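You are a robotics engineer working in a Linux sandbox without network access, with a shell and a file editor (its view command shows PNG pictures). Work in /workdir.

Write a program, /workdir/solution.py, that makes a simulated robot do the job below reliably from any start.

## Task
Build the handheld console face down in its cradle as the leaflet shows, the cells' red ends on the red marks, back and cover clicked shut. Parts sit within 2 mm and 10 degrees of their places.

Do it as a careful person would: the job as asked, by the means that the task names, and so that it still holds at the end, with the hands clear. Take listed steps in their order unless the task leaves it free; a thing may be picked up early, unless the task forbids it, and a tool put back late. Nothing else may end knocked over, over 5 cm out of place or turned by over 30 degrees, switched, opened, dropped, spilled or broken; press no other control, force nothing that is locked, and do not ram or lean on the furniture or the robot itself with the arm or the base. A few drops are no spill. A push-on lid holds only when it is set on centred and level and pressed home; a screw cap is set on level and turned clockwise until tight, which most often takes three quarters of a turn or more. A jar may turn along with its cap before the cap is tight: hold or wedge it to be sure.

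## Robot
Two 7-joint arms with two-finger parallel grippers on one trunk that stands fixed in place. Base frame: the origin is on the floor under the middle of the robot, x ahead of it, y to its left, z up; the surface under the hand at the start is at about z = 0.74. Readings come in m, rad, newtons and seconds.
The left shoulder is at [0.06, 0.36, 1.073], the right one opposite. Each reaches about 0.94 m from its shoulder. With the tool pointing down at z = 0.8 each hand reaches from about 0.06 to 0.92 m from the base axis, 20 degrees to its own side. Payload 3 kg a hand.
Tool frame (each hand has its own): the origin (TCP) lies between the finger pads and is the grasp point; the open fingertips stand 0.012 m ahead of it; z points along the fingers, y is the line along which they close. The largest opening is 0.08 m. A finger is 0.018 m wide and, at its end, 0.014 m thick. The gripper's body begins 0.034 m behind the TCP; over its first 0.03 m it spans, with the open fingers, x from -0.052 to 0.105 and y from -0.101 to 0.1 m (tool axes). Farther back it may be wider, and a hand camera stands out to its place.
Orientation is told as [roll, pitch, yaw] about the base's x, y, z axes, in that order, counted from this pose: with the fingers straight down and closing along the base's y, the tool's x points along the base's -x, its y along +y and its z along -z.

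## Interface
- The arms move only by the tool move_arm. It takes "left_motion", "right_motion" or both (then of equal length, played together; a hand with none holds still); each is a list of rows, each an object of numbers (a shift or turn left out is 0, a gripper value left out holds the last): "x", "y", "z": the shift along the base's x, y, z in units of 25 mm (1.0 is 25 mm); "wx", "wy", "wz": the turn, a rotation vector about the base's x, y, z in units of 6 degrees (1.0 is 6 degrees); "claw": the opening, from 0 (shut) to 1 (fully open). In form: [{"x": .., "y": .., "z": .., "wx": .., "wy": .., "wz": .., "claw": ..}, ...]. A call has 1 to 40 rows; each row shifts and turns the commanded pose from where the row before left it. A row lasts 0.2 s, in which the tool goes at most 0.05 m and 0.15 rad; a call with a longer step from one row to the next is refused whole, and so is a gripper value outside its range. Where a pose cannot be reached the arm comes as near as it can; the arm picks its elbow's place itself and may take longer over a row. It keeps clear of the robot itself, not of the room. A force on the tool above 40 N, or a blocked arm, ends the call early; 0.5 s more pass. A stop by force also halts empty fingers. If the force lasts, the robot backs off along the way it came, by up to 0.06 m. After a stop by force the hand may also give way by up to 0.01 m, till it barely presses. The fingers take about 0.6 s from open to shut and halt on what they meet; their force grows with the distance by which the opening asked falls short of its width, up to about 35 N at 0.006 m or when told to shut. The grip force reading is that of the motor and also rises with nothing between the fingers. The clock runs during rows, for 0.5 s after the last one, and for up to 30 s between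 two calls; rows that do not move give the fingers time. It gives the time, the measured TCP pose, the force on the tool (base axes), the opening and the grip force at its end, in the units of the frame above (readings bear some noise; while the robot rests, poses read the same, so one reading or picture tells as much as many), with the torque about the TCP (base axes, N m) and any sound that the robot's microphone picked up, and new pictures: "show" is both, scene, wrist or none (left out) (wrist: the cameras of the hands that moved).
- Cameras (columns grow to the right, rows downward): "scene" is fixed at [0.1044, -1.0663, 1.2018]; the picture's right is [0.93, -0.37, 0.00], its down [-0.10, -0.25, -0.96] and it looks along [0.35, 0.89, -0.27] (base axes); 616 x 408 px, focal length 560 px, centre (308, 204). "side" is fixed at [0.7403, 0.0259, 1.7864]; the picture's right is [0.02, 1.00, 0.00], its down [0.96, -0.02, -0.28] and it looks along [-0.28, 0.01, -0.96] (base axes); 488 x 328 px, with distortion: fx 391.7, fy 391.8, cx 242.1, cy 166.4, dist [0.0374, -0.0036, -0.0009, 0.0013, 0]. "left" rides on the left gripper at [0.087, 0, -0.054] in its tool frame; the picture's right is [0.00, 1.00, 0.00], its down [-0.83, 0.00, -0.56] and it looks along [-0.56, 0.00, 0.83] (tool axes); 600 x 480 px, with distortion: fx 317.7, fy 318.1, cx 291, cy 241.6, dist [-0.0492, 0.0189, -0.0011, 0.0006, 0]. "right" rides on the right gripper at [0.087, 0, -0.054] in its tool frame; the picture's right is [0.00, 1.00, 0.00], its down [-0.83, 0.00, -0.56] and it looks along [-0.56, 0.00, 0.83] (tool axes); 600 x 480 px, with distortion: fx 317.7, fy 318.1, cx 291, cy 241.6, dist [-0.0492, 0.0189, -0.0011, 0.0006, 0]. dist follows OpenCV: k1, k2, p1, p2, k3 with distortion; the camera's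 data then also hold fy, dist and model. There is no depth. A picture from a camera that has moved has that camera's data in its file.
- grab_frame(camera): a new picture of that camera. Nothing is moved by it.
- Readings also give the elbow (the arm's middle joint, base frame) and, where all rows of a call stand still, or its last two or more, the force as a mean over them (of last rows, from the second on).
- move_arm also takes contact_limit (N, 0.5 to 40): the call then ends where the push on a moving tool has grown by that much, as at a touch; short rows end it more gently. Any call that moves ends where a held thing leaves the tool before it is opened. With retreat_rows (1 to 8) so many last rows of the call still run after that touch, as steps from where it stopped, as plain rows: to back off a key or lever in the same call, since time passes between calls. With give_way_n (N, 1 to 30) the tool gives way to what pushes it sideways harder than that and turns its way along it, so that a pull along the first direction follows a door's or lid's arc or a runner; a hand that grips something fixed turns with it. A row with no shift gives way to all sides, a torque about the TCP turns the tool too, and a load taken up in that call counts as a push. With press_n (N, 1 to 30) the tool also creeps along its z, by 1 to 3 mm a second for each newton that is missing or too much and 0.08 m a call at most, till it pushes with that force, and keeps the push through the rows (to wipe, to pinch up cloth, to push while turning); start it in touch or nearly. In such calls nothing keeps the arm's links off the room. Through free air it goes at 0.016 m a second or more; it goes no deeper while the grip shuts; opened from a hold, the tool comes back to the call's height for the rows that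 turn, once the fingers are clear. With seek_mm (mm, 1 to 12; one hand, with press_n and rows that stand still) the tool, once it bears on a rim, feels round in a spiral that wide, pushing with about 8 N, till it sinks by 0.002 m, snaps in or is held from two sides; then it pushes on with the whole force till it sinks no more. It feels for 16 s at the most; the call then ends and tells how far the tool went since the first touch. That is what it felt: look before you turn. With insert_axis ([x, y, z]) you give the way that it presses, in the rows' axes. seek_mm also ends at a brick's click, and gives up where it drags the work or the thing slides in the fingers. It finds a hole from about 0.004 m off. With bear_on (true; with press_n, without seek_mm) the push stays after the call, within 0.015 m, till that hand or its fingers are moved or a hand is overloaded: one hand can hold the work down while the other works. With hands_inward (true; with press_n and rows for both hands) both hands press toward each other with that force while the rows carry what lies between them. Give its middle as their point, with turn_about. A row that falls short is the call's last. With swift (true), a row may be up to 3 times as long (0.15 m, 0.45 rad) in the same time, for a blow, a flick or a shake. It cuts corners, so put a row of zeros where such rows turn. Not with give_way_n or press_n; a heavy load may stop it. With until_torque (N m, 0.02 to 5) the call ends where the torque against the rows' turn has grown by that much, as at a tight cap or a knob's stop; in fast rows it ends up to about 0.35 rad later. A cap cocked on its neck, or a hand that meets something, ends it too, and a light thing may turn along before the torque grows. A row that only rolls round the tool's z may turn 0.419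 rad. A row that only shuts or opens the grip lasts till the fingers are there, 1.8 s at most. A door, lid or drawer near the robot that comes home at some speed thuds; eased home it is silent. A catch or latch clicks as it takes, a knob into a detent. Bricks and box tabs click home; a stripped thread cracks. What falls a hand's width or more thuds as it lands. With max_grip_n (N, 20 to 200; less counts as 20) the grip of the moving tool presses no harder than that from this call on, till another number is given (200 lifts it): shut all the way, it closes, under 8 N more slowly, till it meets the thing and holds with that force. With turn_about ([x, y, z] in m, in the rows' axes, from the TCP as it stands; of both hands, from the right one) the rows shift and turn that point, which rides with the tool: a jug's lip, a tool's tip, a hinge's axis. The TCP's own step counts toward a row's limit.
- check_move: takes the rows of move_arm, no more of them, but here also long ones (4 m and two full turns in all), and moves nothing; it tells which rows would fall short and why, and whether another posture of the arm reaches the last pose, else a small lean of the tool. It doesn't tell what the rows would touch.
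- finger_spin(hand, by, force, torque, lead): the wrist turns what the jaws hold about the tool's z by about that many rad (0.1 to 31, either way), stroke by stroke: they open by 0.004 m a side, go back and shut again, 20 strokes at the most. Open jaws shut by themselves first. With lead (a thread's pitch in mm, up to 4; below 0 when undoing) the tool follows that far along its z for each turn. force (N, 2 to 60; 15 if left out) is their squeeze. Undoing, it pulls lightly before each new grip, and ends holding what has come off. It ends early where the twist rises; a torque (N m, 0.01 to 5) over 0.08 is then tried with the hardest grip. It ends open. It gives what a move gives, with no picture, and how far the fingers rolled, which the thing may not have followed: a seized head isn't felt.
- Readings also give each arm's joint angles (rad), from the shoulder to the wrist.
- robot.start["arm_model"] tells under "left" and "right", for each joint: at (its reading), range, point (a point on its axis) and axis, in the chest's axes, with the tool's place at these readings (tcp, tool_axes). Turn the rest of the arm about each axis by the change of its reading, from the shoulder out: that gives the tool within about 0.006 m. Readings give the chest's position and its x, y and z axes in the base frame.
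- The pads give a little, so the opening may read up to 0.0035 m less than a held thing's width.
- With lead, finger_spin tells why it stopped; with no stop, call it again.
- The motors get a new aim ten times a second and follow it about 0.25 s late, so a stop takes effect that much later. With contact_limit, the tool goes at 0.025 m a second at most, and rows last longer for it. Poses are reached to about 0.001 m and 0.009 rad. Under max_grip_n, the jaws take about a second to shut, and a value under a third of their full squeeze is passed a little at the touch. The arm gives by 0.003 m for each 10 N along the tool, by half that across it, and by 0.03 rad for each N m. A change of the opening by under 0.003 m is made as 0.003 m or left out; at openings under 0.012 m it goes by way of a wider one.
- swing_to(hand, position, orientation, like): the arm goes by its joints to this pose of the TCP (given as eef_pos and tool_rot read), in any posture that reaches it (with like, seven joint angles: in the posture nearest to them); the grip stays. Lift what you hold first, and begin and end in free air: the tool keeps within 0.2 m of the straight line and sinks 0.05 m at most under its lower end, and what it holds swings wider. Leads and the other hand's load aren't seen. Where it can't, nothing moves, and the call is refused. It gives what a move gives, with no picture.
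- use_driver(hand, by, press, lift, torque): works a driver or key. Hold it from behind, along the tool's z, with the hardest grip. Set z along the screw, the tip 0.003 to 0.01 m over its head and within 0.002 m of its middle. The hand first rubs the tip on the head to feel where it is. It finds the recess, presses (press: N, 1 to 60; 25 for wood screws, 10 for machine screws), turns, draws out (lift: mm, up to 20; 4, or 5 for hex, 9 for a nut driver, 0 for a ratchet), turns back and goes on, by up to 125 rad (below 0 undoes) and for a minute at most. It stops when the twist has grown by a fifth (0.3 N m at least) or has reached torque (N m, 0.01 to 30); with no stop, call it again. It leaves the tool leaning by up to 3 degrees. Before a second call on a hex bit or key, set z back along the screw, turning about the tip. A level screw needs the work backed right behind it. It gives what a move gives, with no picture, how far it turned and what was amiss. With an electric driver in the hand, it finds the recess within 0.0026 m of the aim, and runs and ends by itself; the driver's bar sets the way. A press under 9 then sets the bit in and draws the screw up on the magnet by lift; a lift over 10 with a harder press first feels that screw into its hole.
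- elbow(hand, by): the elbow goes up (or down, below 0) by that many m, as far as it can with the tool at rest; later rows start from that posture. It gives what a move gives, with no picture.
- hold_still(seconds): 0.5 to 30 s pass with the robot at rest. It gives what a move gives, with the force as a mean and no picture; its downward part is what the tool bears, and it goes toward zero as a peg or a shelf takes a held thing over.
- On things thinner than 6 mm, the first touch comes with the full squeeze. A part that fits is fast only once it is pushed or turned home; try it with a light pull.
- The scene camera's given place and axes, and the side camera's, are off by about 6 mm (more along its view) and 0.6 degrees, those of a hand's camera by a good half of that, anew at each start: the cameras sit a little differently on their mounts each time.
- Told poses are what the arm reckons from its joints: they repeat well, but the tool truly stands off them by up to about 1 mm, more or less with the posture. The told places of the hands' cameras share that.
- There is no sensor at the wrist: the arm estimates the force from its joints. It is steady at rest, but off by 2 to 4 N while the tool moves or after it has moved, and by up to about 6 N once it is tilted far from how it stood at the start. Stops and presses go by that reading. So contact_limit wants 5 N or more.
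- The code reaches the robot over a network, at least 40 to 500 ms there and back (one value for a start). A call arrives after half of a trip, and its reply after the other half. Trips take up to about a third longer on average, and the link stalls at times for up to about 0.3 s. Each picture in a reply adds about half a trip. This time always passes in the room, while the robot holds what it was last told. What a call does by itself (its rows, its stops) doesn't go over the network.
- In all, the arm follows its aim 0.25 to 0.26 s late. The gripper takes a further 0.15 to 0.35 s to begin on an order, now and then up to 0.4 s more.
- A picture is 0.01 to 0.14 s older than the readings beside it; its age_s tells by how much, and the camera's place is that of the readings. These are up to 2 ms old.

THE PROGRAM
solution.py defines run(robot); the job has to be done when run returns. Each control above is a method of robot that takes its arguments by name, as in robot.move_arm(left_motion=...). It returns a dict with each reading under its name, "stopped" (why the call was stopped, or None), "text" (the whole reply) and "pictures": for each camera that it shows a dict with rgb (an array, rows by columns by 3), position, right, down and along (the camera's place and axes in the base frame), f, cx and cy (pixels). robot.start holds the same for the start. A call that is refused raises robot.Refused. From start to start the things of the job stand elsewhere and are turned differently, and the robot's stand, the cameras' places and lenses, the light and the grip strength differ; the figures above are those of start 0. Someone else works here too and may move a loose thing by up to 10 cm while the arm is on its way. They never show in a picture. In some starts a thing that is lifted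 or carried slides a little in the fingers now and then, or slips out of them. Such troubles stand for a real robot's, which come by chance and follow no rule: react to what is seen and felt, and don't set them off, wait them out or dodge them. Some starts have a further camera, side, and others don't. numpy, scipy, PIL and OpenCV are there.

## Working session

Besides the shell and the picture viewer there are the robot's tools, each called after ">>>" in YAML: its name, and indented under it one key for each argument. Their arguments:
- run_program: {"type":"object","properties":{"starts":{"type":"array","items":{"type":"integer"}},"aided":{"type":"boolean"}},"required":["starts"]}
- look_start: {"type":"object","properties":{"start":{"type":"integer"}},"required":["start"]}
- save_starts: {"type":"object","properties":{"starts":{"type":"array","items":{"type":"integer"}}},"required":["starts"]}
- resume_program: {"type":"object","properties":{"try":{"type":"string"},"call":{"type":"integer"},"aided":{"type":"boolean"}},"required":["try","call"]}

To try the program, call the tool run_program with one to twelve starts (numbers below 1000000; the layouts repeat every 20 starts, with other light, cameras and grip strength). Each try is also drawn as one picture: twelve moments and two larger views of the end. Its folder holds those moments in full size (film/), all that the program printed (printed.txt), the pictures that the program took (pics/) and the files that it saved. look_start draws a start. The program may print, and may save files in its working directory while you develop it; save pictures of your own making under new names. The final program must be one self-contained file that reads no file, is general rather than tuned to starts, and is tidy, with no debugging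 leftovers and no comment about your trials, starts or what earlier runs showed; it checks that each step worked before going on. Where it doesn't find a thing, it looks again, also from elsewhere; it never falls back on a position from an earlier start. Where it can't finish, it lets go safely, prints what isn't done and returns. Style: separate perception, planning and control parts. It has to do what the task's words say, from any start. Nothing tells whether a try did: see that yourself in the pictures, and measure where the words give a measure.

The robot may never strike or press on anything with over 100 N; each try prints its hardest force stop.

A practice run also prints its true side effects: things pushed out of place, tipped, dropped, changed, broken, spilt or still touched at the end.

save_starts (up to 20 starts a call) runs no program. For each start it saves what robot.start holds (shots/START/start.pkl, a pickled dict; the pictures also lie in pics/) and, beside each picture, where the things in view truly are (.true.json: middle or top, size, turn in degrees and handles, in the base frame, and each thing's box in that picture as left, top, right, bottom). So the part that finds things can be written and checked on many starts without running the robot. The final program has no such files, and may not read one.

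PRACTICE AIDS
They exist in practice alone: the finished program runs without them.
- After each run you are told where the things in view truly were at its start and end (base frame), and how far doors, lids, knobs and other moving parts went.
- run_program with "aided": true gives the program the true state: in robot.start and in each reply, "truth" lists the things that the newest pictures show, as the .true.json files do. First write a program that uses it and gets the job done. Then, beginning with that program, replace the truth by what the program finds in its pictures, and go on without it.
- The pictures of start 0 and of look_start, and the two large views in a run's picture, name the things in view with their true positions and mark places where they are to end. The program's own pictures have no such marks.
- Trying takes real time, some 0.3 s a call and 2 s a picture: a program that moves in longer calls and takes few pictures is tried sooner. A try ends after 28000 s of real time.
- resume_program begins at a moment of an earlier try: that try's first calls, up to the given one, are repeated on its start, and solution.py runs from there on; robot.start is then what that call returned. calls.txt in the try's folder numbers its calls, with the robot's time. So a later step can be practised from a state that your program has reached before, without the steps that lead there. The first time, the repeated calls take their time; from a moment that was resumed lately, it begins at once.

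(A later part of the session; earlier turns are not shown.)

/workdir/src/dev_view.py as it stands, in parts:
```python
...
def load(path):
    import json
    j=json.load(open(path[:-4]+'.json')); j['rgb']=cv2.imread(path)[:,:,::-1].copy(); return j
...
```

View /workdir/view/a.png

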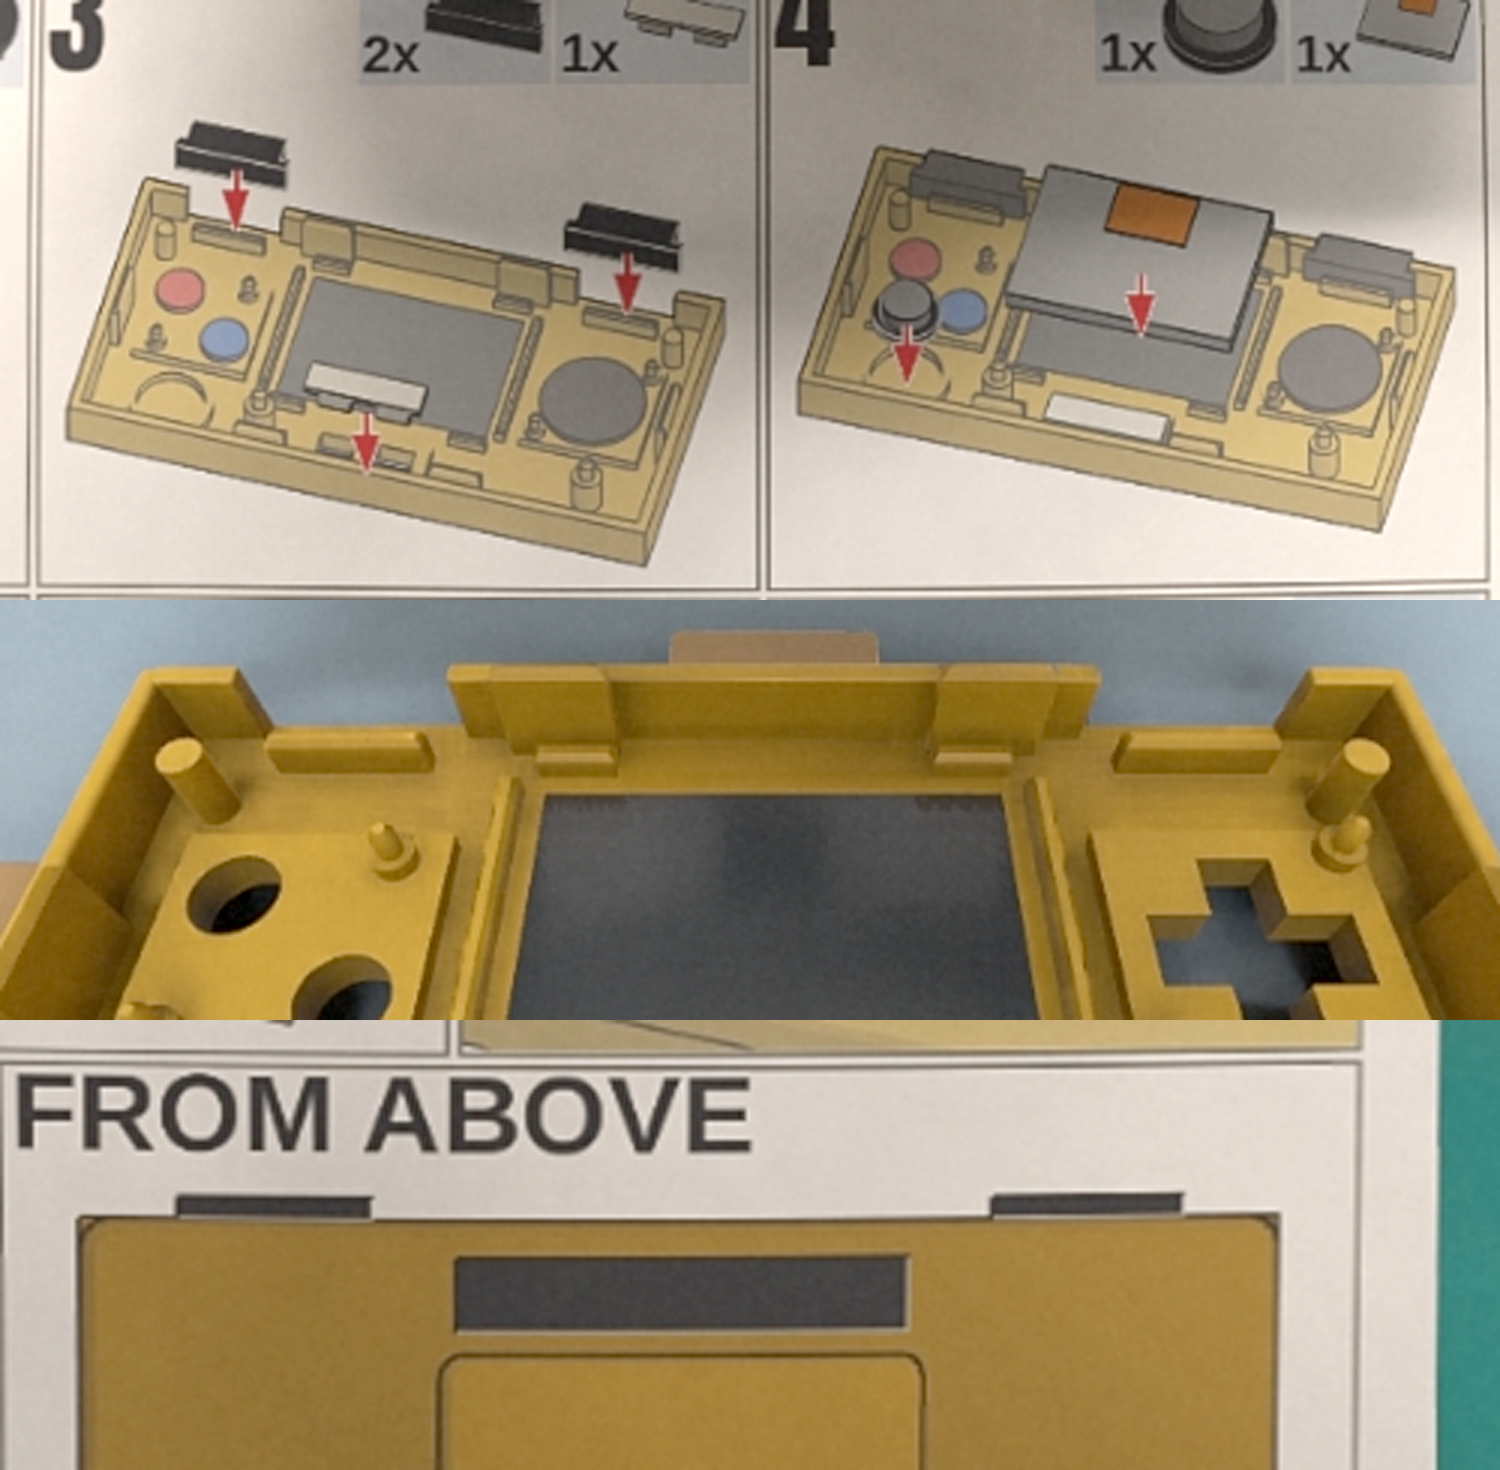

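```bash
cd /workdir; head -c 2500 runs/006_start10/printed.txt; echo; echo ------; grep -n "check_move" -r runs/*/solution.py | head; echo -----; cat runs/009_start5/printed.txt | head -70; cat exp/e3.py
```

```text
arrive [ 0.5 -0.2 -0.4] [0. 0. 0.] [0.236, 0.15, 0.227, 2.532, -0.077, 0.464, 0.527] [0.179, -0.3121, 1.3732]
A [ 0.4 -0.6 -0.3] [0. 0. 0.] [0.272, 0.325, 0.168, 2.512, -0.173, 0.316, 0.597] [0.2268, -0.299, 1.3469]
A [ 0.  -0.3  0.2] [0. 0. 0.] [0.274, 0.323, 0.169, 2.512, -0.173, 0.316, 0.597] [0.2268, -0.299, 1.3469]
A [ 0.4 -0.4 -0.3] [0. 0. 0.] [0.274, 0.325, 0.168, 2.512, -0.173, 0.316, 0.597] [0.2268, -0.299, 1.3469]
A [ 0.  -0.3  0.1] [0. 0. 0.] [0.276, 0.323, 0.168, 2.512, -0.171, 0.316, 0.597] [0.2268, -0.299, 1.3469]
Bx0.2 [ 0.3 -0.5 -0.3] [0. 0. 0.] [0.276, 0.325, 0.166, 2.51, -0.171, 0.316, 0.595] [0.2268, -0.299, 1.3469]
Bx0.4 [ 0.1 -0.5  0.1] [0. 0. 0.] [0.276, 0.323, 0.166, 2.512, -0.169, 0.316, 0.595] [0.2268, -0.299, 1.3469]
Bx0.6 [ 0.1 -0.5 -0.5] [0. 0. 0.] [0.276, 0.325, 0.166, 2.51, -0.171, 0.314, 0.595] [0.2281, -0.2979, 1.346]
Bx0.8 [ 0.6 -0.2  0.3] [0. 0. 0.] [0.278, 0.325, 0.166, 2.508, -0.169, 0.318, 0.595] [0.227, -0.298, 1.3469]
Bx1.0 [ 0.2 -0.6  0.1] [0. 0. 0.] [0.278, 0.325, 0.164, 2.51, -0.169, 0.316, 0.593] [0.227, -0.298, 1.3469]
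Bx1.2 [ 0.2 -0.6  0.1] [0. 0. 0.] [0.278, 0.325, 0.164, 2.508, -0.168, 0.316, 0.593] [0.227, -0.298, 1.3469]
By0.2 [ 0.5 -0.6  0.4] [0. 0. 0.] [0.279, 0.323, 0.164, 2.512, -0.168, 0.316, 0.593] [0.227, -0.298, 1.3469]
By0.4 [ 0.5 -0.9  0.2] [0. 0. 0.] [0.279, 0.323, 0.164, 2.512, -0.168, 0.316, 0.593] [0.227, -0.298, 1.3469]
By0.6 [ 0.1 -0.3  0.1] [0. 0. 0.] [0.281, 0.323, 0.162, 2.512, -0.168, 0.316, 0.595] [0.227, -0.298, 1.3469]
By0.8 [ 0.3 -0.3  0.4] [0. 0. 0.] [0.281, 0.323, 0.162, 2.51, -0.166, 0.318, 0.593] [0.227, -0.298, 1.3469]
By1.0 [ 0.2 -0.7  0. ] [0. 0. 0.] [0.283, 0.323, 0.162, 2.512, -0.166, 0.316, 0.593] [0.227, -0.298, 1.3469]
By1.2 [ 0.1 -0.5 -0.2] [0. 0. 0.] [0.283, 0.325, 0.162, 2.51, -0.166, 0.316, 0.595] [0.227, -0.298, 1.3469]
Cy0 [ 0.3 -0.4 -0.2] [0. 0. 0.] [0.283, 0.323, 0.161, 2.512, -0.166, 0.314, 0.592] [0.227, -0.298, 1.3469]
Cy0.3 [ 0.2 -0.7  0.2] [0. 0. 0.] [0.283, 0.323, 0.161, 2.512, -0.164, 0.314, 0.592] [0.227, -0.298, 1.3469]
Cy0.6 [ 0.4 -0.5 -0.1] [0. 0. 0.] [0.283, 0.323, 0.161, 2.51, -0.166, 0.314, 0.593] [0.227, -0.298, 1.3469]
Cy0.9 [ 0.8 -0.3  0.1] [0. 0. 0.] [0.284, 0.325, 0.161, 2.51, -0.164, 0.316, 0.593] [0.227, -0.298, 1.3469]
dn [ 0.2 -0.4  0.2] [0. 0. 0.] [0.283, 0.323, 0.161, 2.512, -0.164, 0.316, 0.592] [0.227, -0.298, 1.3469]
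dn [ 0.2  0.  -0.2] [0. 0. 0.] [0.284, 0.325, 0.159, 2.512, -0.166, 0.312, 0.593] [0.227, -0.298, 1.3461]
dn [ 0.2 -0.1  0
------
runs/005_start10/solution.py:32:    print(robot.check_move(right_motion=[{'x':10,'z':-8},{'x':6},{'x':-6,'wz':-30}]))
-----
still      [-0.8   0.5  -0.6   0.11 -0.11  0.13] shell [0. 0. 0.] told [ 0.23 -0.69 -0.99]
still      [-0.8   0.5  -0.6   0.11  0.    0.13] shell [ 0.01 -0.    0.01] told [ 0.23 -0.69 -0.99]
claw       [-0.8   0.5  -0.6   0.11 -0.11  0.13] shell [ 0.   -0.01  0.06] told [ 0.23 -0.69 -0.99]
claw       [-0.8   0.5  -0.6   0.11  0.    0.13] shell [ 0.   -0.01  0.05] told [ 0.23 -0.69 -0.99]
claw       [-0.8   0.5  -0.6   0.11  0.    0.13] shell [ 0.05  0.05 -0.12] told [ 0.23 -0.69 -0.99]
from +x    [-0.5   0.5  -0.5   0.11 -0.11  0.13] shell [ 0.02  0.02 -0.01] told [ 0.23 -0.7  -0.99]
  still    [-0.4   0.4  -0.5   0.11  0.    0.13] 
from -x    [-0.5   0.2  -0.5   0.11  0.    0.13] shell [ 0.04 -0.02  0.02] told [ 0.13 -0.7  -1.  ]
  still    [-0.5   0.3  -0.5   0.11  0.    0.13] 
from +y    [-0.6   0.4  -0.4   0.11  0.    0.13] shell [ 0.06 -0.06  0.08] told [ 0.13 -0.69 -0.99]
  still    [-0.6   0.5  -0.4   0.11  0.    0.13] 
from -y    [-0.6   0.3  -0.4   0.11  0.    0.13] shell [ 0.03  0.01 -0.02] told [ 0.24 -0.7  -1.01]
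  still    [-0.6   0.3  -0.4   0.11  0.    0.13] 
from +z    [-0.6   0.4  -0.7   0.11 -0.11  0.13] shell [ 0.06 -0.   -0.05] told [ 0.24 -0.69 -0.99]
  still    [-0.6   0.4  -0.8   0.11  0.    0.13] 
from -z    [-0.6   0.2  -0.9   0.11  0.    0.13] shell [ 0.04  0.   -0.07] told [ 0.23 -0.7  -0.99]
  still    [-0.6   0.2  -0.9   0.11  0.    0.13] 
from +x    [-0.4   0.2  -0.8   0.11 -0.11  0.13] shell [ 0.04 -0.04 -0.02] told [ 0.23 -0.7  -0.99]
  still    [-0.3   0.2  -0.7   0.11  0.    0.13] 
from -x    [-0.4   0.3  -0.7   0.11  0.    0.13] shell [ 0.01 -0.01  0.04] told [ 0.23 -0.7  -1.  ]
  still    [-0.4   0.3  -0.6   0.11  0.    0.13] 
from +y    [-0.5   0.5  -0.6   0.11  0.    0.13] shell [0.03 0.02 0.  ] told [ 0.23 -0.69 -0.99]
  still    [-0.5   0.5  -0.5   0.11  0.    0.13] 
from -y    [-0.3   0.3  -0.6   0.11  0.    0.13] shell [ 0.02 -0.01  0.04] told [ 0.24 -0.7  -1.01]
  still    [-0.3   0.3  -0.6   0.11  0.    0.13] 
x+.25 up2  [-0.55  0.4  -0.5   0.11  0.    0.13] 
x+.25 up2  [-0.9   0.4  -0.4   0.11  0.    0.13] 
x+.25 up2  [-0.65  0.3  -0.4   0.11  0.    0.13] 
x+.25 up2  [-0.9   0.4  -0.3   0.11  0.    0.13] 
x+.25 up2  [-0.25  0.1  -0.6   0.11 -0.11  0.13] 
x+.25 up2  [-0.5   0.1  -0.5   0.11  0.    0.13] 
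x+.25 up2  [-0.75  0.2  -0.5   0.11  0.    0.13] 
x+.25 up2  [-1.    0.2  -0.4   0.11  0.    0.13] 
y+.25 up2  [-0.8   0.45 -1.    0.11 -0.11  0.13] 
y+.25 up2  [-1.    0.2  -0.5   0.11  0.    0.13] 
y+.25 up2  [-0.9   0.05 -0.2   0.11  0.    0.13] 
y+.25 up2  [-0.9  -0.1  -0.1   0.11 -0.11  0.13] 
y+.25 up2  [-0.5   0.05 -0.2   0.11 -0.11  0.13] 
y+.25 up2  [-0.5  -0.1  -0.3   0.11 -0.11  0.13] 
y+.25 up2  [-0.6  -0.55 -1.1   0.11 -0.11  0.13] 
y+.25 up2  [-0.6  -0.5  -0.4   0.11 -0.11  0.13] 
x-.25 yaw  [-0.35 -0.4  -0.8   0.11 -0.11 -0.1 ] 
x-.25 yaw  [-0.4  -0.3  -0.9   0.11 -0.11  0.01] 
x-.25 yaw  [-0.25 -0.2  -0.9   0.11 -0.11  0.01] 
x-.25 yaw  [-0.2  -0.1  -0.6   0.11 -0.11  0.01] 
x-.25 yaw  [-0.05 -0.1  -0.6   0.11 -0.11  0.01] 
x-.25 yaw  [ 0.    0.1  -0.6   0.11 -0.11  0.07] 
x-.25 yaw  [ 0.15  0.1  -0.6   0.11 -0.11  0.07] 
x-.25 yaw  [-0.2  0.3 -0.6  0.   0.  -0.1] 
y-.25      [-0.3   0.45 -0.7   0.    0.   -0.1 ] 
y-.25      [-0.8 -0.2 -0.7  0.   0.  -0.1] 
y-.25      [-0.8   0.05 -0.7   0.    0.   -0.1 ] 
y-.25      [-0.8  0.3 -0.7  0.   0.  -0.1] 
y-.25      [-0.8   0.55 -0.7   0.    0.   -0.1 ] 
y-.25      [-0.7  0.8 -0.7  0.   0.  -0.1] 
y-.25      [-0.4   0.35 -0.8   0.11 -0.11 -0.1 ] 
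y-.25      [-0.4  0.6 -0.9  0.   0.  -0.1] 
def run(robot):
    L,R=Arm(robot,'left'),Arm(robot,'right')
    g=shell_guess(robot); park(L); V=[]
    def raw(rows,tag,T,look=True):
        R.play([dict(zip(('x','y','z','wx','wy','wz'),np.r_[np.array(r[:3])/25,np.array(list(r[3:])+[0]*(6-len(r)))/6].tolist())) if not isinstance(r,dict) else r for r in rows],look)
        cam=''
        if look:
            v=R.view(); S,sh=fit([v],SHELL,g,stiffness((3,3,3,.1,.1,.3)),(6,4,3,2,2,2)); V.append(S); cam=tw(V[0],S)[:3]
            told=1000*np.array(R.reply['pictures']['right']['position'])-(v.hand@LENS)[:3,3]
            cam='shell %s told %s'%(cam,told)
        print('%-10s'%tag,tw(T,R.pose),cam)
    T=hand_pose(carry(g,(0,0,45)),90)
    R.move(UP(T,40),T,opening=60)
    raw([{}],'still',T); raw([{}]*3,'still',T)
    raw([{'claw':0.2},{},{}],'claw',T); raw([{'claw':0.27},{},{}],'claw',T); raw([{'claw':0.8},{},{}],'claw',T)
    for name,d in (('+x',(3,0,0)),('-x',(-3,0,0)),('+y',(0,3,0)),('-y',(0,-3,0)),('+z',(0,0,3)),('-z',(0,0,-3)),('+x',(3,0,0)),('-x',(-3,0,0)),('+y',(0,3,0)),('-y',(0,-3,0))):
        raw([d,-np.array(d),{}],'from '+name,T); raw([{}],'  still',T,False)
    for i in range(8):
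        T=shifted(T,(0.25,0,0)); raw([(0.25,0,2),(0,0,-2),{}],'x+.25 up2',T,False)
    for i in range(8):
        T=shifted(T,(0,0.25,0)); raw([(0,0.25,2),(0,0,-2),{}],'y+.25 up2',T,False)
    for i in range(8):
        T=shifted(T,(-0.25,0,0)); raw([(-0.25,0,0,0,0,1),(0,0,0,0,0,-1),{}],'x-.25 yaw',T,False)
    for i in range(8):
        T=shifted(T,(0,-0.25,0)); raw([(0,-0.25,0),{}],'y-.25',T,False)
```

```bash
cd /workdir; python3 - <<'E'
import pickle,json
d=pickle.load(open('shots/3/start.pkl','rb'))
print(d.keys()); print(json.dumps(d['arm_model']['right'],default=str)[:1800]); print({k:(v.keys()) for k,v in d['pictures'].items()}['right'])
E
head -20 runs/008_start5/calls.txt | cut -c1-200; grep -ih "short\|reach" runs/00[2-6]*/printed.txt | cut -c1-330 | sort | uniq -c | sort -rn | head -12
```

```text
dict_keys(['stopped', 'text', 't', 'left_eef_pos', 'left_tool_rot', 'left_force', 'left_wrist_torque', 'left_gripper_width', 'left_gripper_force', 'left_joint angles', 'left_elbow', 'right_eef_pos', 'right_tool_rot', 'right_force', 'right_wrist_torque', 'right_gripper_width', 'right_gripper_force', 'right_joint angles', 'right_elbow', 'chest position', 'chest axes', 'pictures', 'arm_model'])
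{"at": [0.00733, -0.3632, 0.05969, 2.59705, 0.02601, 0.90757, 0.04695], "range": [[-2.86234, 2.86234], [-1.72788, 1.72788], [-2.86234, 2.86234], [0.10472, 3.03687], [-2.86234, 2.86234], [-0.57596, 3.12414], [-3.64774, 2.07694]], "point": [[0.06, -0.36, 0.0], [0.06, -0.36, 0.0], [-0.0523, -0.3608, 0.2954], [0.0247, -0.3553, 0.3246], [0.3775, -0.3367, 0.1532], [0.3775, -0.3367, 0.1532], [0.4654, -0.3326, 0.0462]], "axis": [[0.0, 0.0, 1.0], [-0.0073, 1.0, 0.0], [-0.3553, -0.0026, 0.9347], [-0.0631, 0.9978, -0.0212], [0.7871, 0.0367, -0.6157], [-0.0471, 0.9989, -0.0007], [-0.0001, -0.0007, -1.0]], "slides": [false, false, false, false, false, false, false], "tcp": [0.4654, -0.3327, -0.0538], "tool_axes": [[-1.0, -0.0002, 0.0001], [-0.0002, 1.0, -0.0007], [-0.0001, -0.0007, -1.0]]}
dict_keys(['position', 'right', 'down', 'along', 'f', 'cx', 'cy', 'fy', 'dist', 'model', 'age_s', 'rgb'])
1 3.2 s move_arm
2 6.2 s move_arm
3 7.9 s move_arm
4 10.2 s move_arm
5 14.5 s move_arm
6 16.6 s move_arm
7 19.5 s move_arm
8 24.3 s move_arm
9 27.2 s move_arm
10 29.1 s move_arm
11 30.6 s move_arm
12 32.4 s move_arm
13 33.7 s move_arm
14 34.9 s move_arm
15 36.2 s move_arm
16 37.9 s move_arm
17 39.2 s move_arm
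18 42.8 s move_arm
19 44.2 s move_arm
20 45.4 s move_arm
      1 {'stopped': None, 'text': 'right hand would fall short: row 2, 3 (row 2: the arm is stretched; short by 0.061 m and 0.0 rad; another posture of the arm reaches the last pose)', 'right hand would fall short': 'row 2, 3 (row 2: the arm is stretched; short by 0.061 m and 0.0 rad; another posture of the arm reaches the last pose)', 
```

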